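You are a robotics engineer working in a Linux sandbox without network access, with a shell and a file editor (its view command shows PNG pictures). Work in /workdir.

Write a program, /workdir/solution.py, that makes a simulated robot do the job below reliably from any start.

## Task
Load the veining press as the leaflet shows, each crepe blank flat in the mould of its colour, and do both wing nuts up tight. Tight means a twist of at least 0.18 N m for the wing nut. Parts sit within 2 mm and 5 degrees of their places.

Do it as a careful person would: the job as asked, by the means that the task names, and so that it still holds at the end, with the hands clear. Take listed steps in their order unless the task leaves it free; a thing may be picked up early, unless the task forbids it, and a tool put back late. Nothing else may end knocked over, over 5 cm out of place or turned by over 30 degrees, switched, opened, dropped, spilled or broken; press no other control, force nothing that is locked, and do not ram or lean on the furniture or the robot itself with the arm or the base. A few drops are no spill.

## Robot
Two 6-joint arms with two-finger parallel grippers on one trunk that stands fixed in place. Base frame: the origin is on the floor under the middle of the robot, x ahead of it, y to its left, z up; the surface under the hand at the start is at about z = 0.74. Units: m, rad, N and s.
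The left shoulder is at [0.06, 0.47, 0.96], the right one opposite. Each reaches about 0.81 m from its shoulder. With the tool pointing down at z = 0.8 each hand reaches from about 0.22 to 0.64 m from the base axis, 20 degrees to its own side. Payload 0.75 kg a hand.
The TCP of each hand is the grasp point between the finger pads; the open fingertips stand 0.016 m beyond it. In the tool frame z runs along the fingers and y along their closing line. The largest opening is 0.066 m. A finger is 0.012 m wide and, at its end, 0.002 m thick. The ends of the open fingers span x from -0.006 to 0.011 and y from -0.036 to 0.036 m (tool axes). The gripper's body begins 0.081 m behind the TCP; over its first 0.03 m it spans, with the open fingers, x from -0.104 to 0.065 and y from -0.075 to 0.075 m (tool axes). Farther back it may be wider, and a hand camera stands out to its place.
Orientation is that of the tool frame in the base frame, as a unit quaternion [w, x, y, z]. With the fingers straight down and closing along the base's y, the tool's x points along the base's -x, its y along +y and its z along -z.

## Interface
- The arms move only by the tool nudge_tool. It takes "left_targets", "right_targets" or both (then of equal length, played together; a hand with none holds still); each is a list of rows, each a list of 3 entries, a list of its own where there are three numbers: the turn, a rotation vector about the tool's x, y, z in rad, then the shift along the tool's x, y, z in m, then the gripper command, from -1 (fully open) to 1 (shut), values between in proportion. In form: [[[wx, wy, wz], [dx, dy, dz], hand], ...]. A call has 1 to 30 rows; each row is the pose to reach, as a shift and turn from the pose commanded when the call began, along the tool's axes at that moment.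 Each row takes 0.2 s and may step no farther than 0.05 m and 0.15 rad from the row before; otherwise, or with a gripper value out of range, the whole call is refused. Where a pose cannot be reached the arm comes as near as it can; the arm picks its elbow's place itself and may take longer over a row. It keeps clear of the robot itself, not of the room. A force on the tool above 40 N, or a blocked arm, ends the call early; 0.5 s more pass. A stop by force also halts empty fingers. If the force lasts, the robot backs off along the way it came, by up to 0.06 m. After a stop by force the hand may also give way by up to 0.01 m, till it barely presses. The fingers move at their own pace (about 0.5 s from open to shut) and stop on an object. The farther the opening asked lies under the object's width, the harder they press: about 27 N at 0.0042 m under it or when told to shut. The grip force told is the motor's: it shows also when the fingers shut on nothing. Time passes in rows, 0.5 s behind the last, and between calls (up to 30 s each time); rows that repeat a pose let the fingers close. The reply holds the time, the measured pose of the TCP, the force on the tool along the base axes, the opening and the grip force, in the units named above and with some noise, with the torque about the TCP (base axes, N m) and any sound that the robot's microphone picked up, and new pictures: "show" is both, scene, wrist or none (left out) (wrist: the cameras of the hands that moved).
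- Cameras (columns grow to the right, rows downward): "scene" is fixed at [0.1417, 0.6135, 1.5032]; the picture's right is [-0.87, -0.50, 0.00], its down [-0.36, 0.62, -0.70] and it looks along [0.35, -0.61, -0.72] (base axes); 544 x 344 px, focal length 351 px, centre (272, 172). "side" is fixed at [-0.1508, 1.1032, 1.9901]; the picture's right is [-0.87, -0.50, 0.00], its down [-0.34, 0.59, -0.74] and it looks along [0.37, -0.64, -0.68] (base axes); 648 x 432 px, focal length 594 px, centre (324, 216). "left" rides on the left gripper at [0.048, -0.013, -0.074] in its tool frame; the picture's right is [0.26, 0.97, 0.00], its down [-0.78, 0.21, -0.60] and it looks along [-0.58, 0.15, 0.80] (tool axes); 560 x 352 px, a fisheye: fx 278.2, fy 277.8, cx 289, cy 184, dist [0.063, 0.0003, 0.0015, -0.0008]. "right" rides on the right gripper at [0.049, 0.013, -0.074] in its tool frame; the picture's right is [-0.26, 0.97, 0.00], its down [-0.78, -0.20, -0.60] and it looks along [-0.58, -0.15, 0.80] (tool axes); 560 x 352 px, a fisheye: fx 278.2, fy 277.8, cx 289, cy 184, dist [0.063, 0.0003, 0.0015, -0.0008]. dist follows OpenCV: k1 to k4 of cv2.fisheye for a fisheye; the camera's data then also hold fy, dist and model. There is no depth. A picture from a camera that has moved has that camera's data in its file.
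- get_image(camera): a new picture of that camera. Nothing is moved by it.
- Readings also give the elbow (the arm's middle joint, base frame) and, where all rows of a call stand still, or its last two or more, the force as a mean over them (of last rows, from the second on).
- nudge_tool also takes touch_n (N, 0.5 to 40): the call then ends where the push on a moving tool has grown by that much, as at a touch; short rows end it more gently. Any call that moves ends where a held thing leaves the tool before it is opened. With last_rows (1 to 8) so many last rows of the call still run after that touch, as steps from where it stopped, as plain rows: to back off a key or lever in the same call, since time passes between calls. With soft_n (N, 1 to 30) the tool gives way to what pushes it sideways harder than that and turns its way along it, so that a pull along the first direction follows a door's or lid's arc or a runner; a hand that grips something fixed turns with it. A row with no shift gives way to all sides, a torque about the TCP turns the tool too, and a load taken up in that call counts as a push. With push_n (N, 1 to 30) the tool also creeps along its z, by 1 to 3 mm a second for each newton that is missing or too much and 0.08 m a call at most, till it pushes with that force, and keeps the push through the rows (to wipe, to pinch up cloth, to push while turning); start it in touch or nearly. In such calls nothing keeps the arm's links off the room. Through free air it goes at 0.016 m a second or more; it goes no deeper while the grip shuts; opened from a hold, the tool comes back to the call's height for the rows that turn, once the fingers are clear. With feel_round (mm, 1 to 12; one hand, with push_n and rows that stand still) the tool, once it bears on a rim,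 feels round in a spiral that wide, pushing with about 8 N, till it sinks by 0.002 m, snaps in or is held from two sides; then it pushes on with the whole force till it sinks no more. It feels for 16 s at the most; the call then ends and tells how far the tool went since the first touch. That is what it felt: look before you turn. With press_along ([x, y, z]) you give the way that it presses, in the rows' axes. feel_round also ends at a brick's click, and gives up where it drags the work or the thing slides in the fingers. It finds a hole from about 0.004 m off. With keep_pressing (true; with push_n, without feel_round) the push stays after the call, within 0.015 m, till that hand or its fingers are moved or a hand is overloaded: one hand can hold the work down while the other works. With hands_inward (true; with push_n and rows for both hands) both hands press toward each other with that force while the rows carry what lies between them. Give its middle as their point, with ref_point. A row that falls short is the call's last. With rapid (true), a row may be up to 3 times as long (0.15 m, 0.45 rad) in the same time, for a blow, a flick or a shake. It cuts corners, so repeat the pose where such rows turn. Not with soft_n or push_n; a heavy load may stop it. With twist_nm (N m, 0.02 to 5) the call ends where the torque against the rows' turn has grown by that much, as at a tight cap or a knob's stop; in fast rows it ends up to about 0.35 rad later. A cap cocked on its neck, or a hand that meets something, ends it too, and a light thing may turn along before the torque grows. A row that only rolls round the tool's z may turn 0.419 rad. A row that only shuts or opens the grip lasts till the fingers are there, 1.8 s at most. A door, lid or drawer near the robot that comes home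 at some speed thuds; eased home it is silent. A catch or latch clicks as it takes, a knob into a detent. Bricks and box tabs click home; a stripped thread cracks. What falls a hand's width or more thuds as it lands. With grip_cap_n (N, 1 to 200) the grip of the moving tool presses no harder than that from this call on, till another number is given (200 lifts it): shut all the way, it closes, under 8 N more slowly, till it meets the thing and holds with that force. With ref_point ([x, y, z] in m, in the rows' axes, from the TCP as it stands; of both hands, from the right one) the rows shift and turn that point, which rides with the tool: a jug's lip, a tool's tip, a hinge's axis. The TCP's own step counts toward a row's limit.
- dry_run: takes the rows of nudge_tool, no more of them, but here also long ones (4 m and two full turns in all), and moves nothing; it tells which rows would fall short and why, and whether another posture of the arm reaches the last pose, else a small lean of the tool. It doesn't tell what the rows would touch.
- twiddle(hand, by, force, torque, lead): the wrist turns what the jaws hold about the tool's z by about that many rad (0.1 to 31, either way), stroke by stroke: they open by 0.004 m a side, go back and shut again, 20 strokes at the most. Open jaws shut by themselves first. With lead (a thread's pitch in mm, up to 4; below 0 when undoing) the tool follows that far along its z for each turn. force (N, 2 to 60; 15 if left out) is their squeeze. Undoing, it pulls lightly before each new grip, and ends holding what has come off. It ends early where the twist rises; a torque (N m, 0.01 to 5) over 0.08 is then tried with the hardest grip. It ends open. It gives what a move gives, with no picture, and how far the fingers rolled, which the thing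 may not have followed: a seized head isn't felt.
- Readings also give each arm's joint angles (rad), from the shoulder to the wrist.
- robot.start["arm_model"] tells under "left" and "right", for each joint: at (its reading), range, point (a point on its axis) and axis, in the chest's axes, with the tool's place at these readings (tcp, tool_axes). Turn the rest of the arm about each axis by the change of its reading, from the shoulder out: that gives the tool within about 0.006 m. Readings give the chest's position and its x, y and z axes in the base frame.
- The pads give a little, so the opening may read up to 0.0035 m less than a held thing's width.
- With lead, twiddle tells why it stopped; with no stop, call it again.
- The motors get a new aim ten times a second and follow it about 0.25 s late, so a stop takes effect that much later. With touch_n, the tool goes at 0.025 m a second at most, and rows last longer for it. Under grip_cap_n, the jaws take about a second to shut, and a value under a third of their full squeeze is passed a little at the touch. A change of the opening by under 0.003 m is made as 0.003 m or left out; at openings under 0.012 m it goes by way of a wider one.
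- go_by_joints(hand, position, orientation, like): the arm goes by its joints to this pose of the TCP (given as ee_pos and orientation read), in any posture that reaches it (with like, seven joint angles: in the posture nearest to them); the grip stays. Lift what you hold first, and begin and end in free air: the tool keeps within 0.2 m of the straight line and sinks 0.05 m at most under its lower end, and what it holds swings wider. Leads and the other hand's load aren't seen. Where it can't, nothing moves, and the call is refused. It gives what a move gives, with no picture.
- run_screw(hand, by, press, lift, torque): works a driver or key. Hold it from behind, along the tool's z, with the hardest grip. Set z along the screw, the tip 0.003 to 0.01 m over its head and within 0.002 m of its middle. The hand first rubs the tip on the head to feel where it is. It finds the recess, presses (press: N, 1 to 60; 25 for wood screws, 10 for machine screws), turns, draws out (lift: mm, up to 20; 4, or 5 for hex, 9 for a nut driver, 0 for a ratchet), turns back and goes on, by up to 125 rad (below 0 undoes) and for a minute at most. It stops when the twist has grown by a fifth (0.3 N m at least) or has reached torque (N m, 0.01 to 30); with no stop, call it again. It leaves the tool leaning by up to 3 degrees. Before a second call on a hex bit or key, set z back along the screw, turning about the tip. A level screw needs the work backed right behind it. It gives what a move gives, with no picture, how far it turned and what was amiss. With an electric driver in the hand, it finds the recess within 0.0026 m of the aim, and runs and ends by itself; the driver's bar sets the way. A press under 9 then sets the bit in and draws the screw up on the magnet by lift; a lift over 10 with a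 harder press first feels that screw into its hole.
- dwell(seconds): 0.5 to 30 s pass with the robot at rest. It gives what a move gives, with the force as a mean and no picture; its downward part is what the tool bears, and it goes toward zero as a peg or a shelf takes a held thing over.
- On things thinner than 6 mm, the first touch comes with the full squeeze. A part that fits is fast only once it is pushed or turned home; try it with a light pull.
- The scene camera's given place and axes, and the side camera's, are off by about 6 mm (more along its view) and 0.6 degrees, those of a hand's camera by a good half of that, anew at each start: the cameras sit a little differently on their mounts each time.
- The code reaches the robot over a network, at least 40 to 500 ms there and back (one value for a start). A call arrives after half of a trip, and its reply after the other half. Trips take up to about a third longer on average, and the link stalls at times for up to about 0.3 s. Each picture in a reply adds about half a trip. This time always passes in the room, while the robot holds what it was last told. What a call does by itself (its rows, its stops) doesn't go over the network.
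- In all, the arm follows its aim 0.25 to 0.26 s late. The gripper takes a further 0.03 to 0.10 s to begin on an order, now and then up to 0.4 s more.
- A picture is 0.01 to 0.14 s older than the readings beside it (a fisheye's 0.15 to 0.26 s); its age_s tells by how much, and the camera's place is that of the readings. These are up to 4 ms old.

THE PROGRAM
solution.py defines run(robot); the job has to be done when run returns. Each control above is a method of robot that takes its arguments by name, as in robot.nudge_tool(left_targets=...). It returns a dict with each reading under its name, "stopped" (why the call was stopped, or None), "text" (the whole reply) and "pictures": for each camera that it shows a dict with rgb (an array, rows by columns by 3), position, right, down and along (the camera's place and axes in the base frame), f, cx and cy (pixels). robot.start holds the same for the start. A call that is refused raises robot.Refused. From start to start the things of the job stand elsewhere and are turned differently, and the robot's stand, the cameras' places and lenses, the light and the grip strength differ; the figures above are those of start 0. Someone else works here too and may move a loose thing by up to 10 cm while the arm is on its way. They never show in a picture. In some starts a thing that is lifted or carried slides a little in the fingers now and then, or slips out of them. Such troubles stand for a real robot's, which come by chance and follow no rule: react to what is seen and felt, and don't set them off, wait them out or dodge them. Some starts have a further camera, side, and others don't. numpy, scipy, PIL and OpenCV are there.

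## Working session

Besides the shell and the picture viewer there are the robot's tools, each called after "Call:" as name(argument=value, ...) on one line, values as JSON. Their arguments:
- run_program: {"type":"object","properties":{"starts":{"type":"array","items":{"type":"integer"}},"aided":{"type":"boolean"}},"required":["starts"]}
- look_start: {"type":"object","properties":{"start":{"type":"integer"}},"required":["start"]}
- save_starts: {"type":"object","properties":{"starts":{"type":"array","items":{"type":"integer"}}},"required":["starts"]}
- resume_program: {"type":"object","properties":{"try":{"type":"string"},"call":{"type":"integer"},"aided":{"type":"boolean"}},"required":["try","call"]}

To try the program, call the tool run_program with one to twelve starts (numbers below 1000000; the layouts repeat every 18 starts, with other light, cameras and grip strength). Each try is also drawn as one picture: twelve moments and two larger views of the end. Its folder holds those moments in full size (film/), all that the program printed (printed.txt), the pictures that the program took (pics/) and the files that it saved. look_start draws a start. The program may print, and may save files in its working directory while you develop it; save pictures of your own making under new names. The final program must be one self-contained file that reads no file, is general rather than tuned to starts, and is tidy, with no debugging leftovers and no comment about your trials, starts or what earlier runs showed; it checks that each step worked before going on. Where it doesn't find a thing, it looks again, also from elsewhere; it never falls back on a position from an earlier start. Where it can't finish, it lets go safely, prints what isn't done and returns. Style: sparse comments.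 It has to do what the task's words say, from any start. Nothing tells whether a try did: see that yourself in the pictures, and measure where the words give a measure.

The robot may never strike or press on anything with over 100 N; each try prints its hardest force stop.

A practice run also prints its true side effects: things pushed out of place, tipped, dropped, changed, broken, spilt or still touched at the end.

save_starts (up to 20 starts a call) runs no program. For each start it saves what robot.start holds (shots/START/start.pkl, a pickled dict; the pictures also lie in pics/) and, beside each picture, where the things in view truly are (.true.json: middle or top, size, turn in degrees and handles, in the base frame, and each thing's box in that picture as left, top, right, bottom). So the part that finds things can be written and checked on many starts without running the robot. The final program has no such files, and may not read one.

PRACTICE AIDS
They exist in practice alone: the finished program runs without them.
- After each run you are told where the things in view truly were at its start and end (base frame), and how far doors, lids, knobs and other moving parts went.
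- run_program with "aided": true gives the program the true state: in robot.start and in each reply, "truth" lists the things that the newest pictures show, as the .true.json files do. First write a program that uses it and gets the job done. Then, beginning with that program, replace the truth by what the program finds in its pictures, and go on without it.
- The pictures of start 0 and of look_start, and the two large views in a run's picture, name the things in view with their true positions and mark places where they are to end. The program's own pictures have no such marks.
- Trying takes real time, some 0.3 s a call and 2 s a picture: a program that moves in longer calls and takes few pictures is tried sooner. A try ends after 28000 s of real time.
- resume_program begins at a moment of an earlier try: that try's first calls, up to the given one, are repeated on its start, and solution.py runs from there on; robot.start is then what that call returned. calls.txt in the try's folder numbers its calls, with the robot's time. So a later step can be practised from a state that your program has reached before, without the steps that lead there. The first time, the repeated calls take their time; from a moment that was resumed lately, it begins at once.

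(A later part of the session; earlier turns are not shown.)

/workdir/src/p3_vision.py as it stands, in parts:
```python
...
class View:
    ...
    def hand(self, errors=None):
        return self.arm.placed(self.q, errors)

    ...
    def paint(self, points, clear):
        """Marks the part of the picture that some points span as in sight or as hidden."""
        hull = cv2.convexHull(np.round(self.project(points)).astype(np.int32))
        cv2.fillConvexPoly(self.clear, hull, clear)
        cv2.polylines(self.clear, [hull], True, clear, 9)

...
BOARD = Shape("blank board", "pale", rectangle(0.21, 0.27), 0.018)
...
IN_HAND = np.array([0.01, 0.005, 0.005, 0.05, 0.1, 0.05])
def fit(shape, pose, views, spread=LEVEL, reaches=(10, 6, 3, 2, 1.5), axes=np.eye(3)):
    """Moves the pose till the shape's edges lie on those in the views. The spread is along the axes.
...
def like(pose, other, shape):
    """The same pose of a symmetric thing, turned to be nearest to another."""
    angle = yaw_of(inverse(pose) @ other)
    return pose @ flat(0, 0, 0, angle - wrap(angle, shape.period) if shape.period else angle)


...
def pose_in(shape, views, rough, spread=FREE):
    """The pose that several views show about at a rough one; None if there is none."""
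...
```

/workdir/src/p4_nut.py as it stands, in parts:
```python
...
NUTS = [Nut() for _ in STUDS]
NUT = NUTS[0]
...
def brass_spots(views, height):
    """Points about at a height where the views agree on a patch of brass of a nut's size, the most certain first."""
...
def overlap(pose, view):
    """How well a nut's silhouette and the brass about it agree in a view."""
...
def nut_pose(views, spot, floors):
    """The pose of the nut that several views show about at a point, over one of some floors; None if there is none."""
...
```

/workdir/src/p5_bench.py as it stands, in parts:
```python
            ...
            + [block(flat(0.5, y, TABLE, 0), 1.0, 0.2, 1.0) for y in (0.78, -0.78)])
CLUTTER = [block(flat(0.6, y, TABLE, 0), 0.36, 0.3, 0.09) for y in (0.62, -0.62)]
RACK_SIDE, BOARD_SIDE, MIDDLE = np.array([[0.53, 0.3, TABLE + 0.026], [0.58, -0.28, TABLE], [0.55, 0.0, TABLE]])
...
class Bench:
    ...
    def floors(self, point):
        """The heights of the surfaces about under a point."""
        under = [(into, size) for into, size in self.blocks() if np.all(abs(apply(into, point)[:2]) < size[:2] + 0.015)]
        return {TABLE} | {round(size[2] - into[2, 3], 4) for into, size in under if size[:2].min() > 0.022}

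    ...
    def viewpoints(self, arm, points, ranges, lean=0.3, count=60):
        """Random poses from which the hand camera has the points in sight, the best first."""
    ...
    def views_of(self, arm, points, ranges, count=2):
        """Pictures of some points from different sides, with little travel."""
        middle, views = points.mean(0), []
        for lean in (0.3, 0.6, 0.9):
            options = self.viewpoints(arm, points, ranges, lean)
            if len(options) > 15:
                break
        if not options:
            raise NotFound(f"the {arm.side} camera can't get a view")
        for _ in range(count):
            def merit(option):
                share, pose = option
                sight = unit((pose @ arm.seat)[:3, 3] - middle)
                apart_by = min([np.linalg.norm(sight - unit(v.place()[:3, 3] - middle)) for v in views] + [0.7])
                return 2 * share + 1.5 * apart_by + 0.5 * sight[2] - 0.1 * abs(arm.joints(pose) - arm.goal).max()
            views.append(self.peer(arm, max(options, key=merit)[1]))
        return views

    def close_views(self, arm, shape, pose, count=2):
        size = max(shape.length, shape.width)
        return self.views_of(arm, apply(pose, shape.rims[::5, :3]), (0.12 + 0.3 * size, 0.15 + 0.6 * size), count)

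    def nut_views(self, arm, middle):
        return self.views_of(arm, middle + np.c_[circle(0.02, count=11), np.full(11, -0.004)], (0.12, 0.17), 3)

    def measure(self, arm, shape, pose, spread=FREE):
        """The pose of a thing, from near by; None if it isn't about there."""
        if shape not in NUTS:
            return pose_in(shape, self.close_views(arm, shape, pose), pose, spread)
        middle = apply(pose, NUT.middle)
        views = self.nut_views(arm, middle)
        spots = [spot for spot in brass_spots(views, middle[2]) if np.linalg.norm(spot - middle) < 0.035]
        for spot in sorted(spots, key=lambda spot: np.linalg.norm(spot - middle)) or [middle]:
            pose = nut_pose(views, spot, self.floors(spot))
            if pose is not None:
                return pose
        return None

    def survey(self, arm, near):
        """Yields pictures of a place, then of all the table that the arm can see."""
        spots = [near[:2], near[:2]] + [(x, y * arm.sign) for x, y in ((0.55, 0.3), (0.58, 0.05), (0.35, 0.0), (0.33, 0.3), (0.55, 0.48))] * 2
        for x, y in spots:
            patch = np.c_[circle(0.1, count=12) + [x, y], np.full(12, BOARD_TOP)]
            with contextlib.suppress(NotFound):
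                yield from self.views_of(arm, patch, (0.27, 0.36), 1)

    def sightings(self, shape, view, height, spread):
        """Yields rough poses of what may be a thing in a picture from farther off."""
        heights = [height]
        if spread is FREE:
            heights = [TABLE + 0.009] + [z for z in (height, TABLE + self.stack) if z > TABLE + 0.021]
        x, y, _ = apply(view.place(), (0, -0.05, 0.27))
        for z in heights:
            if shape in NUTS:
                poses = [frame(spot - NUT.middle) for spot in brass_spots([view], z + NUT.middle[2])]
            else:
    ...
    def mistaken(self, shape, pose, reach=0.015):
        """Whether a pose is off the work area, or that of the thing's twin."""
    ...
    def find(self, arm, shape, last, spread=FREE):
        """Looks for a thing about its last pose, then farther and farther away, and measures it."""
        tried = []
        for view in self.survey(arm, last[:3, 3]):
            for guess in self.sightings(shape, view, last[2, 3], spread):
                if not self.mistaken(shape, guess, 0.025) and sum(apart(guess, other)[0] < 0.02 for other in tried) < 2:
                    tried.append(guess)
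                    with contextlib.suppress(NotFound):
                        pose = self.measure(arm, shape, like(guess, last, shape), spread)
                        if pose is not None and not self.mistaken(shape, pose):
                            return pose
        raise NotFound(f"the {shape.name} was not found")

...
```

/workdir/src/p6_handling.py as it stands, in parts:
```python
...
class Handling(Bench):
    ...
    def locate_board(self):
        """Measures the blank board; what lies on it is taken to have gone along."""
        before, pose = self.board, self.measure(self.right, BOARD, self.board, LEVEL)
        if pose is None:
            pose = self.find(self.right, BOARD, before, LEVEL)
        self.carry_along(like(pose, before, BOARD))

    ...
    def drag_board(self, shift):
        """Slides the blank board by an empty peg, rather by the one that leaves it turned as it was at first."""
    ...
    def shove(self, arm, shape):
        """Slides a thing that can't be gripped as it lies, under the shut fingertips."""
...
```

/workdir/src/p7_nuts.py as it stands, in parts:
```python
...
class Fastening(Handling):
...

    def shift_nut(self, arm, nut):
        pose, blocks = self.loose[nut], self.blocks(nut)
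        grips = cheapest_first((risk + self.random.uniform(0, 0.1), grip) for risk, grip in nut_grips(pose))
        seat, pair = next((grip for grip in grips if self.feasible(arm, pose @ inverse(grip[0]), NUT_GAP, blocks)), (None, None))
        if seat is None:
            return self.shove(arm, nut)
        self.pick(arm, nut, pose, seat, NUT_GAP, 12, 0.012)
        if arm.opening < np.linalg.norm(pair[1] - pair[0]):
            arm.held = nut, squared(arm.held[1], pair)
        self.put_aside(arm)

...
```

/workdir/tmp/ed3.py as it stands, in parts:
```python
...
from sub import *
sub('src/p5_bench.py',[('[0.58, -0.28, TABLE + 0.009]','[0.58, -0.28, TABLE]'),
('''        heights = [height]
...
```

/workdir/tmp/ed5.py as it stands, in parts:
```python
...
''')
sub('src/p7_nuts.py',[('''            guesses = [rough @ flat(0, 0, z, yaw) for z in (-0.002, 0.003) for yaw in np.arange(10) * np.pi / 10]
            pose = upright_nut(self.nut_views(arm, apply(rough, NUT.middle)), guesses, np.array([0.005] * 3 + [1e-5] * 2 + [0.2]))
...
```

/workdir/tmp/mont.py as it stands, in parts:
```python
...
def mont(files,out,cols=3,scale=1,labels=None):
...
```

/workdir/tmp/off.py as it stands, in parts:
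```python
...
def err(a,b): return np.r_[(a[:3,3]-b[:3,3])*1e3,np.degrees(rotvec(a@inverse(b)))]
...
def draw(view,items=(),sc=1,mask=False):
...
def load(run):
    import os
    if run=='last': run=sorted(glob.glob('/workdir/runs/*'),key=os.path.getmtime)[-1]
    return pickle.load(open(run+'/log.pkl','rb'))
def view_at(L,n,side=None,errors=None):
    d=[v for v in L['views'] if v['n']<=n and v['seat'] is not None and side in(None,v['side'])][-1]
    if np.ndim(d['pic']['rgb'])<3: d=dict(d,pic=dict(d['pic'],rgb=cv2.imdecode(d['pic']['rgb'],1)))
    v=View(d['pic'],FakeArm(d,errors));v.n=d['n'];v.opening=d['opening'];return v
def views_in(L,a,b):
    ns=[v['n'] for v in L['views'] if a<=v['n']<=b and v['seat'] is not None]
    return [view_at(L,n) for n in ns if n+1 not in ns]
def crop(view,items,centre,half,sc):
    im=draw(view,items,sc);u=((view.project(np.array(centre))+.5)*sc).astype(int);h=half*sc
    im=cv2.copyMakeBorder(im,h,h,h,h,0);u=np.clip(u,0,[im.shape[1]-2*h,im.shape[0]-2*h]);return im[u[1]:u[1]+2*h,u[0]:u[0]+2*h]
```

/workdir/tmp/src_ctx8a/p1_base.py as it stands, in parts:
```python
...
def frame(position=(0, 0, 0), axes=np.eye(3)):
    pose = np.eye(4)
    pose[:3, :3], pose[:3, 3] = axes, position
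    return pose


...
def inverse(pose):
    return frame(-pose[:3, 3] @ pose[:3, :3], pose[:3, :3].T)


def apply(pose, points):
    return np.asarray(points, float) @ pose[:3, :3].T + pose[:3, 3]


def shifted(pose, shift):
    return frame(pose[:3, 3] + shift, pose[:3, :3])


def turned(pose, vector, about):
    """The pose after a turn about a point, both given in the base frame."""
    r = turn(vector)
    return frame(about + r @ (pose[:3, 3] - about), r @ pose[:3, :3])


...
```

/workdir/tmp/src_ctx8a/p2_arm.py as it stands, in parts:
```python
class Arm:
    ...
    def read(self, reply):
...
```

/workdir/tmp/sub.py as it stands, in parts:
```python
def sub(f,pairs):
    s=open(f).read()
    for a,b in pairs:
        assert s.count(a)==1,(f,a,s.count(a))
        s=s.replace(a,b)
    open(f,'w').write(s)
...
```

```bash
cd /workdir; cat dev/dbg.py dev/setup.py dev/full.py dev/e37.py; cat tmp/off.py tmp/sub.py tmp/emb.py tmp/last.sh
```

```text
import pickle as _pk, time as _tm, traceback as _tb
np.set_printoptions(precision=2,suppress=True,linewidth=200)
_F=open('dbg.txt','w');STORE=[];VIEWS=[];_T=[0.0];NC=[0]
def D(*a): print('%4.0f #%d'%(_T[0],NC[0]),*a,file=_F,flush=True)
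def err(a,b): return np.r_[(a[:3,3]-b[:3,3])*1e3,np.degrees(rotvec(a@inverse(b)))]
def P6(p): return 'None' if p is None else '(%.1f %.1f %.1f yaw %.1f tilt %.1f roll %.0f)'%(*(p[:3,3]*1e3),np.degrees(yaw_of(p)),np.degrees(tilt_of(p)),np.degrees(np.arcsin(p[2,0])))
def extra(o): return [l for l in o['text'].split('\n') if not l.startswith(('left_','right_','time','chest','left joints','right joints'))]
def dump(x=None): _pk.dump(dict(store=STORE,views=VIEWS,x=x),open('log.pkl','wb'))
_read=Arm.read
def _r(self,reply):
    _read(self,reply)
    if reply is not self.robot.start: NC[0]+=1
    _T[0]=reply['time']
    if reply['stopped'] or 'out of reach' in reply['text']: D('  STOP',self.side,reply['stopped'] or extra(reply))
    for side,p in (reply.get('pictures') or {}).items():
        if side==self.side: VIEWS.append(dict(n=NC[0],side=side,pic=dict(p,rgb=cv2.imencode('.png',np.asarray(p['rgb'],np.uint8))[1]),errors=self.errors.copy(),seat=getattr(self,'seat',None),tones=self.table_tones,opening=self.opening,q=self.q.copy()))
Arm.read=_r
def trace(cls,name,show=lambda r:P6(r) if isinstance(r,np.ndarray) else str(r)[:60]):
    f=getattr(cls,name)
    def g(self,*a,**k):
        d=' '.join(getattr(x,'name',getattr(x,'side','')) for x in a).strip()
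        try: r=f(self,*a,**k)
        except Trouble as e: D(name,d,'TROUBLE',e);raise
        D(name,d,'->',show(r));return r
    setattr(cls,name,g)
def guarded(f):
    def run(robot):
        t=_tm.process_time()
        try: f(robot)
        except Exception: D(_tb.format_exc())
        D('cpu %.0f'%(_tm.process_time()-t));dump()
    return run
for n in('measure','find','nut_on_stud','run_down','put_aside','recover','drag'): trace(Job,n)
0 and trace(Job,'choose_seat',lambda s:'None' if s is None else 'pos %s toolz %s tooly %s'%(inverse(s)[:3,3]*1e3,inverse(s)[:3,2],inverse(s)[:3,1]))
_cal=Bench.calibrate
def _c(self,arm,*a):
    r=_cal(self,arm,*a);D('calibrate',arm.side,[P6(p) for p in r],'typ %.2f'%arm.typical,arm.errors[:6]*1e3,arm.errors[17:20]*1e3);return r
Bench.calibrate=_c
_fit=fit
def fit(shape,pose,views,*a,**k):
    r=_fit(shape,pose,views,*a,**k)
    if VERBOSE[0]: D('   fit',shape.name,len(views),P6(r[0]),'m %.2f s %.2f'%r[1:],'moved',err(r[0],pose))
    return r
VERBOSE=[0]
_cb=calibrate
def calibrate(arm,views,things):
    r=_cb(arm,views,things)
    if r is None: D('   calibrate FAILED',getattr(arm,'typical',None))
    return r
def key(s): return s.name+(str(WASHERS.index(s)) if s in WASHERS else str(NUTS.index(s)) if s in NUTS else '')
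def save(J,name):
    import copy
    S={k:v for k,v in J.__dict__.items() if k not in('left','right','arms','parked','loose','top','random')}
    S['loose']={key(k):v for k,v in J.loose.items()};S['top']=J.top and J.top.name;S['parked']=[a.side for a in J.parked]
    for a in(J.left,J.right): S[a.side]={k:v for k,v in a.__dict__.items() if k not in('robot','groups','view','reply','held')}
    _pk.dump(S,open(name+'.pkl','wb'));0
def restore(robot,S):
    J=Job.__new__(Job);J.__dict__.update(S);J.random=np.random.default_rng(1);J.washered={True:[0,1],False:[]}[S['washered']] if isinstance(S['washered'],bool) else S['washered']
    by={key(s):s for s in [*globals().values(),*WASHERS,*NUTS] if isinstance(s,(Shape,Nut))}
    J.loose={by[k]:v for k,v in S['loose'].items() if k in by};J.top=by.get(S['top'])
    for side in('left','right'):
        a=Arm.__new__(Arm);a.__dict__.update(S[side]);a.pinched=a.pressing=0;a.robot=robot;a.groups=[];a.view=a.held=None;a.reply=robot.start;a.read(robot.start);setattr(J,side,a)
    J.arms=J.left,J.right
    J.parked={getattr(J,s) for s in S['parked']}
    return J
_hp=held_pose
def held_pose(shape,view,seat):
    p=_hp(shape,view,seat)
    if p is None: D('   held: LOST');return p
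    m=fit(shape,p,[view],IN_HAND,(1.5,))[1];e=err(inverse(view.hand())@p,seat)
    if m<0.6 or abs(e[:3]).max()>0.8 or abs(e).max()>3: D('   held',shape.name,'m %.2f'%m,'moved',e)
    return p
Job.note=lambda self,top,arm:D('   at',(apply(inverse(top)@arm.pose@arm.held[1],arm.held[0].holes if len(arm.held[0].holes) else np.zeros((1,3)))-(arm.held[0].holes if len(arm.held[0].holes) else 0)).ravel()*1e3,'open %.1f'%(arm.opening*1e3))
_pick=Handling.pick
def _p(self,arm,shape,pose,seat,*a):
    g=pose@inverse(seat);D('pick',shape.name,'at',P6(pose),'toolz',g[:3,2],'tooly',g[:3,1],'seat',seat[:3,3]*1e3)
    _pick(self,arm,shape,pose,seat,*a);D('   picked open %.1f'%(arm.opening*1e3),'vs plan',err(arm.held[1],seat))
Job.pick=_p
_sd=Job.setting_down
def _s(self,arm,nut,seat,*a):
    t=_sd(self,arm,nut,seat,*a);D('setting_down nut %s toolz %s q %s'%(P6(t@seat),t[:3,2],arm.joints(t)));return t
_psh=Job.plan_shove
def _sh(self,arm,shape):
    r=_psh(self,arm,shape);D('shove',shape.name,r[0].side,'toolz',r[1][:3,2],'by',r[2]*1e3);return r
Job.plan_shove=_sh
Job.setting_down=_s
#,lambda s:'None' if s is None else 'pos %s toolz %s'%(s[:3,3]*1e3,s[:3,2]))
def truth(arm,name):
    return [([round(v,4) for v in t['centre']],t.get('yaw'),t.get('tilt')) for t in arm.reply.get('truth',[]) if name in t['name']]

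_persist=Job.persist
def _ps(self,step,*things):
    def st(*a):
        try: step(*a)
        except Trouble as e: D('!! TROUBLE',e);raise
        except Exception: D('!! ERROR',_tb.format_exc());raise
    name=step.__name__+''.join('_'+getattr(t,'name',str(t)).replace(' ','_') for t in things)
    r=_persist(self,st,*things);D('==',name,'OK' if r else 'FAILED');
    if 'truth' in self.right.robot.start and step.__name__=='lay_blank': TT(self,things[0].name[:4],'base')
    if 'truth' in self.right.robot.start and step.__name__=='withdraw': TT(self,'')
    save(self,name);return r
Job.persist=_ps
_im=Job.in_mould
def _i(self,arm,shape):
    place,pose=_im(self,arm,shape);D('in_mould',P6(place),None if pose is None else err(inverse(place)@like(pose,place,shape),np.eye(4)));return place,pose
Job.in_mould=_i
_th=Job.take_hold
def _t(self,arm,pose,force):
    r=_th(self,arm,pose,force);D('   hold',err(r,pose)[[0,1,5]],'z %.1f'%(r[2,3]*1e3),'open %.1f q6 %.2f'%(arm.opening*1e3,arm.q[5]),'hand',((arm.pose@HUB_SEATS[0])[:3,3]-r[:3,3])*1e3,'F',arm.reply['right_contact_force'],'idle %.2f'%self.idle_torque);return r
Job.take_hold=_t
TQ=[];_ro=Arm.roll
def _rr(self,a,*b,**k):
    r=_ro(self,a,*b,**k)
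    if 0<a<0.1: TQ.append(self.torque)
    return r
Arm.roll=_rr
def TT(J,*names):
    o=J.right.robot.get_image(camera='scene');NC[0]+=1
    D('TRUTH',[(t['name'][:12],[round(v*1e3,1) for v in t['centre']],t.get('yaw'),t.get('tilt')) for t in o.get('truth',[]) if any(n in t['name'] for n in names)])

_ti=Job.tighten
def _tt(self,*a):
    TQ.clear();r=_ti(self,*a);D('tighten',r,TQ,'idle %.2f'%self.idle_torque);return r
Job.tighten=_tt
for _n in('locate_press','locate_top'):
    def _w(f,n):
        def g(self,arm):
            p=self.press;f(self,arm);D(n,arm.side,P6(self.press),'moved',err(self.press,p)[[0,1,5]],'strain %.3f'%self.strain(self.press))
        return g
    setattr(Job,_n,_w(getattr(Job,_n),_n))

run=guarded(run)

def FILM(J,name):
    o=J.right.robot.get_image(camera='scene');NC[0]+=1
    D('TRUTH',name,[([round(v*1e3) for v in t['centre']],t.get('yaw'),t.get('tilt')) for t in o.get('truth',[]) if 'nut' in t['name']])
_rel=Job.release
def _rl(self,arm,w):
    arm.look();D('   before release',P6(arm.pose@arm.held[1]) if arm.held else '','F',arm.reply['right_contact_force']);_rel(self,arm,w)
Job.release=_rl
@guarded
def run(robot):
    J=restore(robot,STATE);arm=J.right;J.washered=[0,1];arm.resync()
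    for nut in NUTS:
        J.persist(J.stand_nut,arm,nut);FILM(J,'stood')
        J.pick(arm,nut,*J.stand_nut(arm,nut),NUT_GAP,200)
        tool=flat(0.36,-0.30+0.07*NUTS.index(nut),TABLE+0.001,0)@inverse(arm.held[1]);tool=min((tool,tool@flat(0,0,0,np.pi)),key=lambda t:abs(arm.joints(t)[5]))
        J.travel(arm,shifted(tool,0.03*Z));arm.line(tool);J.loose[nut]=tool@arm.held[1];_rel(J,arm,0.03)
import pickle,sys,time,glob
sys.path.insert(0,'/workdir/tmp')
from mont import mont
for f in sorted(glob.glob('/workdir/src/p[0-4]*.py')): exec(compile(open(f).read(),f,'exec'))
np.set_printoptions(precision=2,suppress=True,linewidth=200)
def err(a,b): return np.r_[(a[:3,3]-b[:3,3])*1e3,np.degrees(rotvec(a@inverse(b)))]
class R:
    def __init__(s,start): s.start=start
def draw(view,items=(),sc=1,mask=False):
    im=np.clip(view.image[...,::-1]*170,0,255).astype(np.uint8)
    if mask: im[view.clear<0.5]=(80,0,80)
    im=cv2.resize(im,None,fx=sc,fy=sc,interpolation=cv2.INTER_CUBIC)
    for shape,pose in items:
        E=shape.edges(apply(inverse(pose),view.place()[:3,3]))
        for u in view.project(apply(pose,E[:,:3])):
            x,y=np.round((u+.5)*sc-.5).astype(int)
            if 0<=x<im.shape[1] and 0<=y<im.shape[0]: im[y,x]=(0,0,255) if shape.colour not in('magenta',) else (255,255,0)
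    return im
class FakeArm(Arm):
    def __init__(s,d,errors=None):
        s.side=d['side'];s.sign=1 if s.side=='left' else -1;s.shoulder=np.array([0.06,0.47*s.sign,0.96]);s.errors=d['errors'] if errors is None else errors
        s.errors=np.pad(s.errors,(0,21-len(s.errors)))
        s.seat=d['seat'];s.table_tones=d['tones'];s.opening=d['opening']
        s.q=d['q'] if 'q' in d else solve_joints(s.shoulder,camera_of(d['pic'])@inverse(s.seat))
def load(run):
    import os
    if run=='last': run=sorted(glob.glob('/workdir/runs/*'),key=os.path.getmtime)[-1]
    return pickle.load(open(run+'/log.pkl','rb'))
def view_at(L,n,side=None,errors=None):
    d=[v for v in L['views'] if v['n']<=n and v['seat'] is not None and side in(None,v['side'])][-1]
    if np.ndim(d['pic']['rgb'])<3: d=dict(d,pic=dict(d['pic'],rgb=cv2.imdecode(d['pic']['rgb'],1)))
    v=View(d['pic'],FakeArm(d,errors));v.n=d['n'];v.opening=d['opening'];return v
def views_in(L,a,b):
    ns=[v['n'] for v in L['views'] if a<=v['n']<=b and v['seat'] is not None]
    return [view_at(L,n) for n in ns if n+1 not in ns]
def crop(view,items,centre,half,sc):
    im=draw(view,items,sc);u=((view.project(np.array(centre))+.5)*sc).astype(int);h=half*sc
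    im=cv2.copyMakeBorder(im,h,h,h,h,0);u=np.clip(u,0,[im.shape[1]-2*h,im.shape[0]-2*h]);return im[u[1]:u[1]+2*h,u[0]:u[0]+2*h]
def sub(f,pairs):
    s=open(f).read()
    for a,b in pairs:
        assert s.count(a)==1,(f,a,s.count(a))
        s=s.replace(a,b)
    open(f,'w').write(s)
def between(f,start,end,new):
    s=open(f).read();i=s.index(start);j=s.index(end,i+1) if end else len(s)
    open(f,'w').write(s[:i]+new+s[j:])
import sys,base64,zlib
b=base64.b64encode(zlib.compress(open(sys.argv[1],'rb').read())).decode()
open('/workdir/dev/state.py','w').write('\nimport base64,zlib\nSTATE=_pk.loads(zlib.decompress(base64.b64decode("%s")))\n'%b)
ls -d /workdir/runs/*| tail -${1:-1}
```

```bash
cd /workdir; ls runs | tail -3; R=$(sh tmp/last.sh); ls $R; head -30 $R/dbg.txt | cut -c1-200
```

```text
055_start4
055_start5
056_start3
calls.txt
dbg.txt
film
film.png
log.pkl
pics
printed.txt
solution.py
stand_nut_<<run_path>.Arm_object_at_0x7f047367c190>_wing_nut.pkl
1760 #10 measure right wing nut -> (609.5 -439.0 748.2 yaw 9.5 tilt 90.0 roll 19)
1760 #10 shove wing nut right toolz [ 0.    0.01 -1.  ] by [ -5.83 -52.97   0.  ]
1787 #24 measure right wing nut TROUBLE the right camera can't get a view
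1790 #25 measure left wing nut TROUBLE the left camera can't get a view
1790 #25 !! TROUBLE the wing nut was not found
1794 #28 recover right -> None
1795 #29 measure right wing nut TROUBLE the right camera can't get a view
1795 #29 measure left wing nut TROUBLE the left camera can't get a view
1795 #29 !! TROUBLE the wing nut was not found
1801 #32 recover right -> None
1802 #33 measure right wing nut TROUBLE the right camera can't get a view
1802 #33 measure left wing nut TROUBLE the left camera can't get a view
1802 #33 !! TROUBLE the wing nut was not found
1807 #36 recover right -> None
1808 #37 measure right wing nut TROUBLE the right camera can't get a view
1808 #37 measure left wing nut TROUBLE the left camera can't get a view
1808 #37 !! TROUBLE the wing nut was not found
1814 #40 recover right -> None
1815 #41 measure right wing nut TROUBLE the right camera can't get a view
1815 #41 measure left wing nut TROUBLE the left camera can't get a view
1815 #41 !! TROUBLE the wing nut was not found
1821 #44 recover right -> None
1822 #45 measure right wing nut TROUBLE the right camera can't get a view
1822 #45 measure left wing nut TROUBLE the left camera can't get a view
1822 #45 !! TROUBLE the wing nut was not found
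1827 #48 recover right -> None
1828 #49 measure right wing nut TROUBLE the right camera can't get a view
1828 #49 measure left wing nut TROUBLE the left camera can't get a view
1828 #49 !! TROUBLE the wing nut was not found
1834 #52 recover right -> None
```

View /workdir/start0/pics/000_side.png

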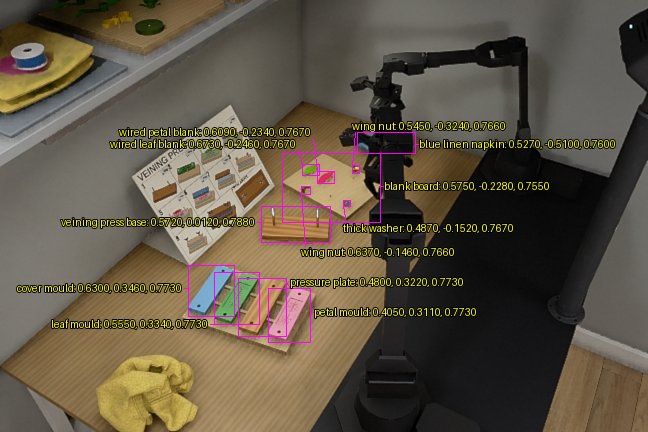

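```bash
cd /workdir; cat > tmp/a1.py <<'E'
exec(open('tmp/off.py').read())
L=load('runs/056_start3')
vs=views_in(L,0,12);print([v.n for v in vs])
ims=[draw(v,(),1) for v in vs[:4]]
cv2.imwrite('tmp/a1.png',np.vstack([np.hstack(ims[:2]),np.hstack(ims[2:4])]))
E
python3 tmp/a1.py; cat tmp/mont.py; ls shots | head -30; python3 - <<'E'
import json,glob
for s in range(18):
    seen={}
    for f in glob.glob(f'/workdir/shots/{s}/pics/*.true.json'):
        d=json.load(open(f))
        for t in (d if isinstance(d,list) else d.get('things',d)):
            seen[(t['name'],tuple(t['centre']))]=t
    print(s,[(t['name'],t['centre'],t.get('size')) for t in seen.values() if not any(k in t['name'] for k in('mould','blank','nut','washer','press'))])
E
```

```text
[0, 2, 5, 8, 10]
import sys,cv2,numpy as np
def mont(files,out,cols=3,scale=1,labels=None):
    ims=[cv2.imread(f) if isinstance(f,str) else f for f in files]
    ims=[cv2.resize(i,None,fx=scale,fy=scale,interpolation=cv2.INTER_CUBIC) for i in ims]
    h=max(i.shape[0] for i in ims);w=max(i.shape[1] for i in ims)
    rows=(len(ims)+cols-1)//cols
    M=np.zeros((rows*h,cols*w,3),np.uint8)
    for k,i in enumerate(ims):
        i=i.copy()
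        lab=labels[k] if labels else (files[k][-28:] if isinstance(files[k],str) else str(k))
        cv2.putText(i,lab,(3,14),0,0.45,(0,255,255),1)
        M[k//cols*h:k//cols*h+i.shape[0],k%cols*w:k%cols*w+i.shape[1]]=i
    cv2.imwrite(out,M)
if __name__=='__main__':
    mont(sys.argv[4:],sys.argv[1],int(sys.argv[2]),float(sys.argv[3]))
0
1
10
11
12
13
14
15
16
17
2
3
4
5
6
7
8
9
0 [('blue linen napkin', [0.527, -0.51, 0.76], None)]
1 [('blue linen napkin', [0.527, -0.51, 0.76], None)]
2 [('blue linen napkin', [0.527, -0.56, 0.76], None)]
3 [('blue linen napkin', [0.527, -0.61, 0.76], None)]
4 [('yellow t-shirt', [0.568, 0.568, 0.775], None), ('blue linen napkin', [0.527, -0.61, 0.76], None)]
5 [('blue linen napkin', [0.527, -0.61, 0.76], None)]
6 [('blue linen napkin', [0.527, -0.61, 0.76], None)]
7 [('blue linen napkin', [0.527, -0.61, 0.76], None)]
8 [('blue linen napkin', [0.527, -0.61, 0.76], None)]
9 [('blue linen napkin', [0.527, -0.56, 0.76], None)]
10 []
11 []
12 [('blue linen napkin', [0.527, -0.61, 0.76], None)]
13 []
14 []
15 [('blue linen napkin', [0.527, -0.51, 0.76], None)]
16 [('blue linen napkin', [0.527, -0.51, 0.76], None)]
17 [('blue linen napkin', [0.527, -0.61, 0.76], None)]
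```

View /workdir/tmp/a1.png

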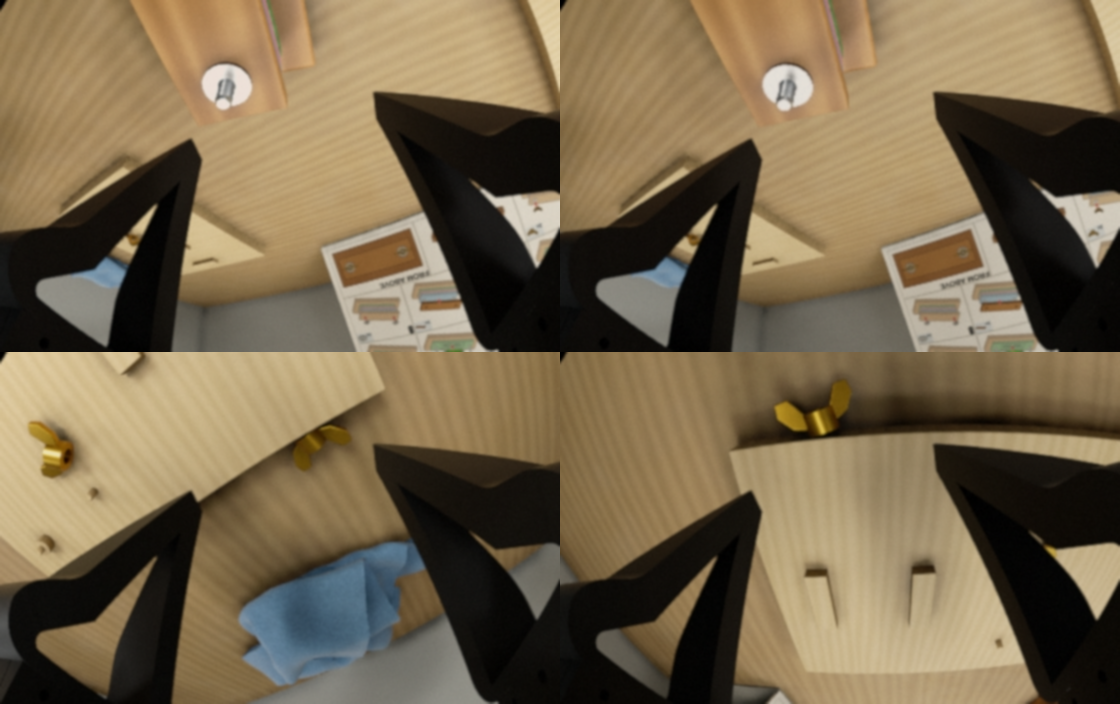

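```bash
cd /workdir; python3 - <<'E'
import json,glob
for s in range(18):
    seen={}
    for f in glob.glob(f'/workdir/shots/{s}/pics/*.true.json'):
        d=json.load(open(f))
        for t in (d if isinstance(d,list) else d.get('things',d)):
            seen[(t['name'],tuple(t['centre']))]=t
    print(s,[(t['name'][:9],[round(1e3*v) for v in t['centre']],t.get('yaw'),t.get('tilt')) for t in seen.values() if any(k in t['name'] for k in('nut','board','base'))])
E
```

```text
0 [('veining p', [572, 12, 788], 27.0, 0), ('wing nut', [637, -146, 766], -91.0, 90), ('wing nut', [545, -324, 766], 115.0, 90), ('blank boa', [575, -228, 755], -100.0, 0)]
1 [('veining p', [534, 103, 788], -11.0, 0), ('wing nut', [532, -89, 750], 25.0, 0), ('wing nut', [510, -302, 766], -11.0, 90), ('blank boa', [582, -205, 755], -90.0, 0)]
2 [('veining p', [496, -48, 788], 35.0, 0), ('wing nut', [693, -334, 766], -175.0, 90), ('wing nut', [541, -394, 750], -179.0, 0), ('blank boa', [577, -273, 755], -88.0, 0), ('mould boa', [560, 227, 753], -87.0, 0)]
3 [('veining p', [501, -20, 788], -9.0, 0), ('wing nut', [619, -454, 748], 7.0, 90), ('wing nut', [556, -352, 766], -143.0, 90), ('blank boa', [587, -328, 755], -92.0, 0), ('mould boa', [535, 282, 753], -73.0, 0)]
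4 [('veining p', [576, -41, 788], 43.0, 0), ('wing nut', [602, -202, 753], -124.0, 36), ('wing nut', [531, -348, 766], 43.0, 90), ('blank boa', [580, -322, 755], -85.0, 0)]
5 [('veining p', [492, -22, 788], -95.0, 0), ('wing nut', [598, -450, 748], -142.0, 90), ('wing nut', [526, -377, 766], -41.0, 90), ('blank boa', [581, -296, 755], -93.0, 0), ('mould boa', [516, 247, 753], -87.0, 0)]
6 [('veining p', [506, -53, 788], -166.0, 0), ('wing nut', [615, -173, 748], -40.0, 90), ('wing nut', [531, -396, 766], 170.0, 90), ('blank boa', [584, -298, 755], -93.0, 0), ('mould boa', [534, 253, 753], -76.0, 0)]
7 [('veining p', [591, 35, 788], -55.0, 0), ('wing nut', [608, -166, 748], -178.0, 90), ('wing nut', [511, -357, 766], 68.0, 90), ('blank boa', [591, -347, 755], -90.0, 0), ('mould boa', [529, 278, 753], -84.0, 0)]
8 [('veining p', [581, 29, 788], 179.0, 0), ('wing nut', [714, -369, 766], -135.0, 90), ('wing nut', [550, -407, 766], -66.0, 90), ('blank boa', [577, -301, 755], -84.0, 0), ('mould boa', [519, 267, 753], -78.0, 0)]
9 [('veining p', [526, 13, 788], -151.0, 0), ('wing nut', [679, -136, 747], -23.0, 122), ('wing nut', [556, -337, 766], -55.0, 90), ('blank boa', [578, -261, 755], -92.0, 0), ('mould boa', [523, 260, 753], -96.0, 0)]
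10 [('veining p', [612, 74, 788], 66.0, 0), ('wing nut', [593, -347, 748], -122.0, 90), ('wing nut', [550, -265, 768], -90.0, 0), ('mould boa', [520, 371, 753], -109.0, 0)]
11 [('veining p', [530, -37, 788], 9.0, 0), ('wing nut', [596, -433, 766], 122.0, 90), ('wing nut', [518, -328, 766], 93.0, 90), ('mould boa', [555, 286, 753], -89.0, 0), ('blank boa', [576, -335, 755], -99.0, 0)]
12 [('veining p', [602, -88, 788], 11.0, 0), ('wing nut', [575, -220, 766], 158.0, 90), ('wing nut', [542, -318, 766], -102.0, 90), ('mould boa', [522, 278, 753], -117.0, 0), ('blank boa', [581, -297, 755], -89.0, 0)]
13 [('veining p', [551, 13, 788], 16.0, 0), ('wing nut', [613, -428, 766], 155.0, 90), ('wing nut', [561, -333, 766], 82.0, 90), ('blank boa', [586, -339, 755], -92.0, 0), ('mould boa', [516, 269, 753], -109.0, 0)]
14 [('veining p', [562, -62, 788], 88.0, 0), ('wing nut', [521, -435, 748], -18.0, 90), ('wing nut', [550, -365, 768], -90.0, 0), ('mould boa', [528, 255, 753], -101.0, 0), ('blank boa', [585, -305, 755], -90.0, 0)]
15 [('veining p', [572, 102, 788], 16.0, 0), ('wing nut', [538, -315, 752], -166.0, 63), ('wing nut', [539, -238, 766], -163.0, 90), ('blank boa', [585, -200, 755], -87.0, 0), ('mould boa', [525, 340, 753], -71.0, 0)]
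16 [('veining p', [582, 131, 788], 10.0, 0), ('wing nut', [605, -131, 751], 48.0, 72), ('wing nut', [452, -328, 766], 155.0, 90), ('blank boa', [576, -246, 755], -100.0, 0)]
17 [('veining p', [496, -15, 788], 132.0, 0), ('wing nut', [476, -189, 748], -147.0, 90), ('wing nut', [551, -414, 766], -145.0, 90), ('blank boa', [575, -330, 755], -99.0, 0), ('mould boa', [566, 242, 753], -88.0, 0)]
```

```bash
cd /workdir; cat > tmp/ed.py <<'E'
import sys;sys.path.insert(0,'/workdir/tmp')
from sub import *
sub('src/p5_bench.py',[
("""        for lean in (0.3, 0.6, 0.9):
            options = self.viewpoints(arm, points, ranges, lean)
            if len(options) > 15:
                break
""","""        for lean, farther in ((0.3, 0), (0.6, 0), (0.9, 0), (0.6, 0.04), (0.9, 0.1)):
            options = self.viewpoints(arm, points, (ranges[0], ranges[1] + farther), lean)
            if len(options) > 15:
                break
"""),
("""        if shape not in NUTS:
            return pose_in(shape, self.close_views(arm, shape, pose), pose, spread)
        middle = apply(pose, NUT.middle)
        views = self.nut_views(arm, middle)
        spots = [spot for spot in brass_spots(views, middle[2]) if np.linalg.norm(spot - middle) < 0.035]
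        for spot in sorted(spots, key=lambda spot: np.linalg.norm(spot - middle)) or [middle]:
            pose = nut_pose(views, spot, self.floors(spot))
            if pose is not None:
                return pose
        return None
""","""        with contextlib.suppress(NotFound):
            if shape not in NUTS:
                return pose_in(shape, self.close_views(arm, shape, pose), pose, spread)
            middle = apply(pose, NUT.middle)
            views = self.nut_views(arm, middle)
            spots = [spot for spot in brass_spots(views, middle[2]) if np.linalg.norm(spot - middle) < 0.035]
            for spot in sorted(spots, key=lambda spot: np.linalg.norm(spot - middle)) or [middle]:
                pose = nut_pose(views, spot, self.floors(spot))
                if pose is not None:
                    return pose
        return None
"""),
("""                    with contextlib.suppress(NotFound):
                        pose = self.measure(arm, shape, like(guess, last, shape), spread)
                        if pose is not None and not self.mistaken(shape, pose):
                            return pose
""","""                    pose = self.measure(arm, shape, like(guess, last, shape), spread)
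                    if pose is not None and not self.mistaken(shape, pose):
                        return pose
"""),
("0.36, 0.3, 0.09)","0.36, 0.3, 0.075)"),
])
sub('src/p7_nuts.py',[
("""    def shift_nut(self, arm, nut):
""","""    def free_nut(self, arm, nut):
        \"\"\"Slides the blank board away from a nut that lies against it, or else slides the nut.\"\"\"
        middle = apply(inverse(self.board) @ self.loose[nut], NUT.middle)
        beyond = abs(middle[:2]) - [BOARD.length / 2, BOARD.width / 2]
        side = np.argmax(beyond)
        if 0 < beyond[side] < 0.03 and middle[2] < BOARD.height:
            with contextlib.suppress(Trouble):
                self.locate_board()
                return self.drag_board(-0.025 * np.sign(middle[side]) * self.board[:3, side])
        return self.shove(arm, nut)

    def shift_nut(self, arm, nut):
"""),
("            return self.shove(arm, nut)\n        self.pick","            return self.free_nut(arm, nut)\n        self.pick"),
])
E
python3 tmp/ed.py; sed -i "s/name=step.__name__+''.join('_'+getattr(t,'name',str(t))/name=step.__name__+''.join('_'+getattr(t,'name',getattr(t,'side',str(t)))/" dev/dbg.py; ./build.sh dev/dbg.py dev/setup.py dev/state.py dev/e37.py
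```

```text
(no output)
```

Call:
resume_program(try="055_start3", call=958, aided=true)

```text
start 3: the program ran to its end; ended at 2111 s after 191 calls; force stops 0; side effects: none; picture: runs/057_start3/film.png
truly, at the start (base frame, m): veining press base middle [0.501, -0.02, 0.788], turned -9.0 degrees; leaf mould middle [0.571, 0.293, 0.773], turned -73.0 degrees; wired leaf blank middle [0.687, -0.331, 0.767], turned -92.0 degrees; petal mould middle [0.426, 0.248, 0.773], turned -73.0 degrees; wired petal blank middle [0.622, -0.329, 0.767], turned -92.0 degrees; cover mould middle [0.644, 0.316, 0.773], turned -73.0 degrees; pressure plate middle [0.499, 0.27, 0.773], turned -73.0 degrees; thick washer middle [0.489, -0.265, 0.767], turned -92.0 degrees; thick washer middle [0.486, -0.385, 0.767], turned -92.0 degrees; wing nut middle [0.619, -0.454, 0.748], turned 7.0 degrees; wing nut middle [0.556, -0.352, 0.766], turned -143.0 degrees; blank board middle [0.587, -0.328, 0.755], turned -92.0 degrees; blue linen napkin middle [0.527, -0.61, 0.76], its own corners [[0.514, -0.612, 0.741], [0.455, -0.666, 0.741], [0.544, -0.642, 0.787], [0.643, -0.587, 0.741]], 16% lying open; mould board middle [0.535, 0.282, 0.753], turned -73.0 degrees
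truly, at the end (base frame, m): veining press base middle [0.33, -0.009, 0.788], turned -24.0 degrees; leaf mould middle [0.33, -0.009, 0.769], turned 156.0 degrees; petal mould middle [0.329, -0.01, 0.783], turned 156.0 degrees; cover mould middle [0.33, -0.01, 0.797], turned 156.0 degrees; pressure plate middle [0.33, -0.01, 0.811], turned 156.0 degrees; thick washer middle [0.269, 0.017, 0.819], turned 48.0 degrees; thick washer middle [0.39, -0.036, 0.819], turned 27.0 degrees; wing nut middle [0.364, -0.31, 0.75], turned 178.0 degrees; wing nut middle [0.363, -0.242, 0.75], turned 178.0 degrees; blank board middle [0.538, -0.326, 0.755], turned -98.0 degrees; mould board middle [0.535, 0.282, 0.753], turned -73.0 degrees; yellow t-shirt middle [0.568, 0.568, 0.775], its own corners (two of the hem, then the upper outer ends) [[0.628, 0.593, 0.741], [0.578, 0.546, 0.741], [0.464, 0.58, 0.742], [0.544, 0.608, 0.741]], the middle of its top edge [0.553, 0.589, 0.817], 17% lying open; blue linen napkin middle [0.527, -0.61, 0.76], its own corners [[0.514, -0.612, 0.741], [0.455, -0.666, 0.741], [0.544, -0.642, 0.787], [0.643, -0.587, 0.741]], 16% lying open
Trouble: the wing nut is not in the fingers as it was
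```

```bash
cd /workdir; cat $(sh tmp/last.sh)/dbg.txt | cut -c1-190
```

```text
1753 #8 measure right wing nut -> None
1775 #16 measure right wing nut -> (609.2 -438.6 748.6 yaw 10.1 tilt 90.0 roll 18)
1775 #16 find right wing nut -> (609.2 -438.6 748.6 yaw 10.1 tilt 90.0 roll 18)
1787 #20 measure right blank board -> (532.0 -326.8 740.0 yaw -93.7 tilt 0.0 roll 0)
1802 #30 drag right -> (12.7 22.5 -3.4 yaw -0.7 tilt 0.3 roll 0)
1812 #35 measure right blank board -> (534.2 -310.5 740.0 yaw -96.0 tilt 0.0 roll 0)
1828 #42 measure right wing nut -> (609.3 -438.9 748.1 yaw 9.7 tilt 90.0 roll 17)
1828 #42 pick wing nut at (609.3 -438.9 748.1 yaw 9.7 tilt 90.0 roll 17) toolz [ 0.29  0.05 -0.96] tooly [-0.17  0.99 -0.  ] seat [-0.02  6.   16.  ]
1848 #53    held: LOST
1848 #53    picked open 12.5 vs plan [-1.56  0.11  0.1  -0.15  0.52  0.28]
1854 #56    held: LOST
1859 #58    held: LOST
1859 #58 measure right pressure plate -> (318.4 0.1 804.0 yaw 157.8 tilt 0.0 roll 0)
1859 #58 locate_top right (318.4 0.1 740.0 yaw 157.8 tilt 0.0 roll 0) moved [-1.05 -5.55  3.28] strain -0.002
1859 #58 setting_down nut (318.4 0.1 821.6 yaw -179.7 tilt 27.1 roll -0) toolz [-0.01  0.89 -0.45] q [0.82 0.6  1.95 1.92 0.75 2.18]
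1877 #66    before release (315.0 -1.3 820.4 yaw -179.5 tilt 27.4 roll 0) F [-0.8, -0.3, 0.7]
1883 #70 put_aside right -> None
1902 #78 measure right wing nut -> (313.6 -2.3 817.8 yaw 171.2 tilt 0.0 roll 0)
1902 #78 == stand_nut_<<run_path>.Arm_object_at_0x7f061d87c190>_wing_nut OK
1902 #79 TRUTH stood [([325, -12, 828], 169.0, 0), ([502, -348, 766], -148.0, 90)]
1919 #85 measure right wing nut -> (314.0 -2.2 817.7 yaw -9.1 tilt 0.0 roll 0)
1919 #85 pick wing nut at (314.0 -2.2 817.7 yaw -9.1 tilt 0.0 roll 0) toolz [ 0.  0. -1.] tooly [0.16 0.99 0.  ] seat [ 0.  0. 19.]
1939 #94    held wing nut m 0.76 moved [ 0.35 -1.4  -0.   -0.   -0.   -0.68]
1939 #94    picked open 14.8 vs plan [-0.23  0.   -0.4  -0.16 -0.19 -0.8 ]
1967 #108 measure right wing nut -> (504.9 -342.2 766.2 yaw -146.2 tilt 90.2 roll -17)
1967 #108 pick wing nut at (504.9 -342.2 766.2 yaw -146.2 tilt 90.2 roll -17) toolz [ 0.25  0.16 -0.96] tooly [-0.56  0.83 -0.  ] seat [-0.01 -6.   16.  ]
1982 #117   STOP right stopped in row 5 (right hand): the held thing left the tool; the commanded pose is now the measured one
1984 #119 !! TROUBLE the wing nut is not in the fingers as it was
1989 #123 recover right -> None
2003 #131 measure right wing nut -> (501.1 -346.0 766.2 yaw -150.8 tilt 90.0 roll -19)
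2003 #131 pick wing nut at (501.1 -346.0 766.2 yaw -150.8 tilt 90.0 roll -19) toolz [ 0.26  0.14 -0.96] tooly [-0.49  0.87 -0.  ] seat [-0.11 -6.   16.  ]
2019 #141    held: LOST
2019 #141    picked open 12.9 vs plan [-2.26 -0.74  0.08 -0.16  0.17 -0.07]
2024 #143    held: LOST
2028 #145    held: LOST
2028 #145 measure right pressure plate -> (318.2 -0.1 804.0 yaw 157.9 tilt 0.0 roll 0)
2028 #145 locate_top right (318.2 -0.1 740.0 yaw 157.9 tilt 0.0 roll 0) moved [-0.24 -0.16  0.1 ] strain -0.002
2028 #145 setting_down nut (318.2 -0.1 821.6 yaw 169.3 tilt 26.8 roll -1) toolz [ 0.15  0.88 -0.45] q [ 0.9   0.56  2.04  2.28  0.67 -1.14]
2042 #152    before release (314.5 -1.6 819.8 yaw 169.7 tilt 27.1 roll -1) F [-0.9, -1.0, 0.2]
2048 #156 put_aside right -> None
2065 #164 measure right wing nut -> (315.9 -2.2 817.9 yaw -178.6 tilt 0.0 roll 0)
2065 #164 == stand_nut_<<run_path>.Arm_object_at_0x7f061d87c190>_wing_nut OK
2065 #165 TRUTH stood [([364, -310, 750], 178.0, 0), ([328, -12, 828], 179.0, 0)]
2081 #172 measure right wing nut -> (315.9 -2.0 817.7 yaw 0.9 tilt 0.0 roll -0)
2081 #172 pick wing nut at (315.9 -2.0 817.7 yaw 0.9 tilt 0.0 roll 0) toolz [ 0.  0. -1.] tooly [-0.02  1.    0.  ] seat [ 0.  0. 19.]
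2100 #185    held wing nut m 0.74 moved [-0.23 -1.14 -0.   -0.   -0.   -0.96]
2100 #185    picked open 14.8 vs plan [-1.42  0.01 -1.95 -0.09  0.05 -0.9 ]
2111 #191 cpu 32
```

```bash
cd /workdir; cat > tmp/a1.py <<'E'
exec(open('tmp/off.py').read())
L=load('last')
ims=[]
for n in (53,56,66,141,143,152):
    v=view_at(L,n);p=v.hand()@np.r_[0,0,0.014,1]
    ims.append(crop(v,(),p[:3],70,3))
mont(ims,'tmp/a1.png',3)
E
python3 tmp/a1.py
```

```text
(no output)
```

View /workdir/tmp/a1.png

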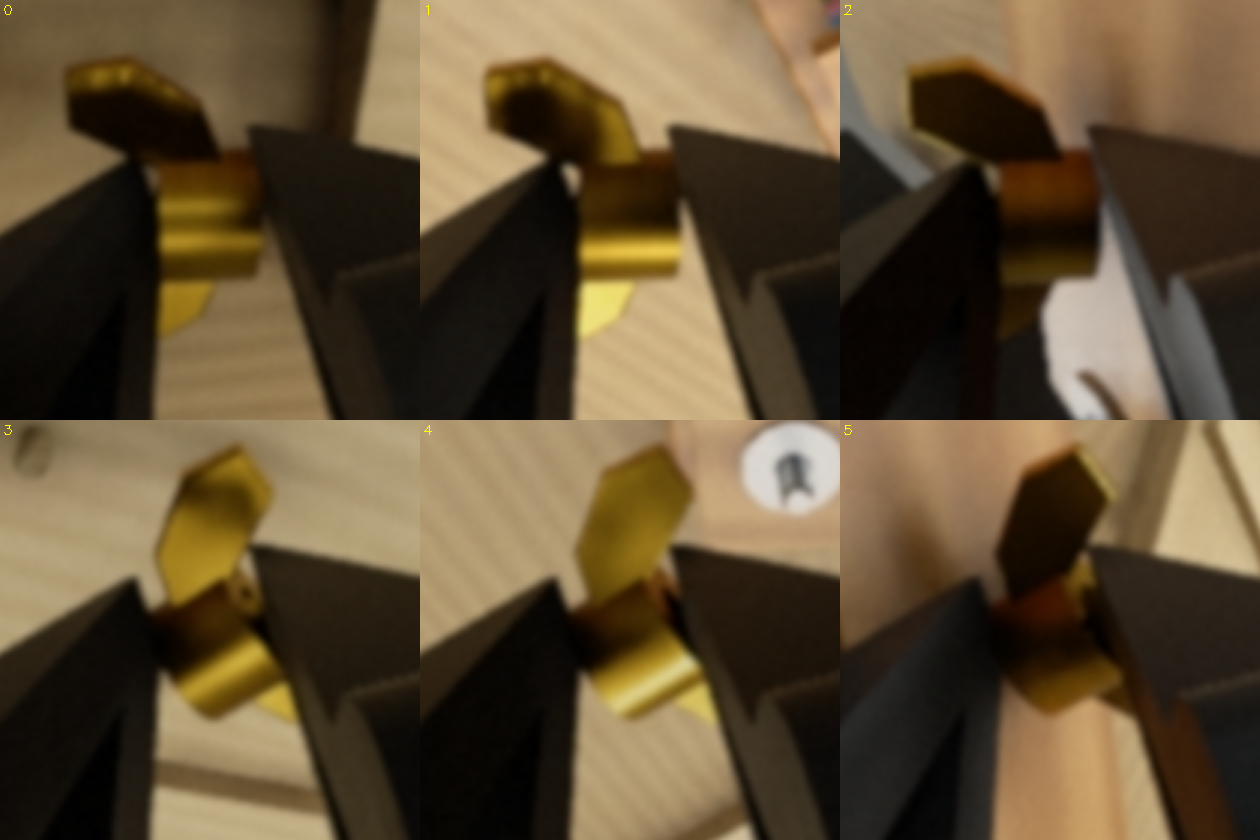

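```bash
cd /workdir; cat > tmp/a1.py <<'E'
exec(open('tmp/off.py').read())
L=load('last')
ims=[]
for n,sy in ((53,1),(56,1),(66,1),(141,-1),(143,-1),(152,-1)):
    v=view_at(L,n);p=v.hand()@np.r_[0,0,0.014,1]
    # nut z along -sy*Y
    zz=-sy*Y;xx=X;seat=frame((0,0.006*sy,0.016),np.c_[xx,np.cross(zz,xx),zz])
    gap=v.opening/2-0.003
    v.paint(apply(v.hand(), list(itertools.product((-0.025, 0.025), (-gap, gap), (0.005, 0.03)))), 1)
    res=[]
    for spin in (0,.3,-.3,.6,-.6):
      for tip in (0,.2,-.2):
        for dx in (0,.002,-.002):
          g=shifted(turned(turned(seat,tip*Y,np.r_[0,0,.016]),spin*Z,np.r_[0,0,.016]),(dx,0,0))
          pose,m,s=fit(NUT,v.hand()@g,[v],IN_HAND*[1,1,1,2,1,2],(6,3,2,1.5),v.hand()[:3,:3])
          res.append((m,s,spin,tip,dx,pose))
    res.sort(key=lambda r:-r[0]);m,s,spin,tip,dx,pose=res[0]
    print(n,'%.2f %.2f'%(m,s),spin,tip,dx,err(inverse(v.hand())@pose,seat),'ov %.2f'%overlap(pose,v))
    ims.append(crop(v,[(NUT,pose)],p[:3],70,3))
mont(ims,'tmp/a1.png',3)
E
python3 tmp/a1.py
```

```text
53 0.75 0.53 0.3 0 -0.002 [-3.04 -1.61  0.85  5.02 -0.36 16.15] ov 0.70
56 0.87 0.52 0.3 0 -0.002 [-3.71 -2.14  2.27  7.94  0.92 17.62] ov 0.70
66 0.78 0.47 0.3 0 -0.002 [-5.62 -2.48  5.53  7.83  0.95 16.72] ov 0.30
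141 0.90 0.56 -0.3 0 -0.002 [ -4.64   1.21  -0.27   3.38   1.86 -19.6 ] ov 0.84
143 0.76 0.57 -0.3 0 0 [ -4.27   0.52   2.72  -1.06   4.38 -17.04] ov 0.81
152 0.98 0.42 -0.3 0 0 [ -4.64   1.89   1.67  -6.95   1.85 -21.38] ov 0.26
```

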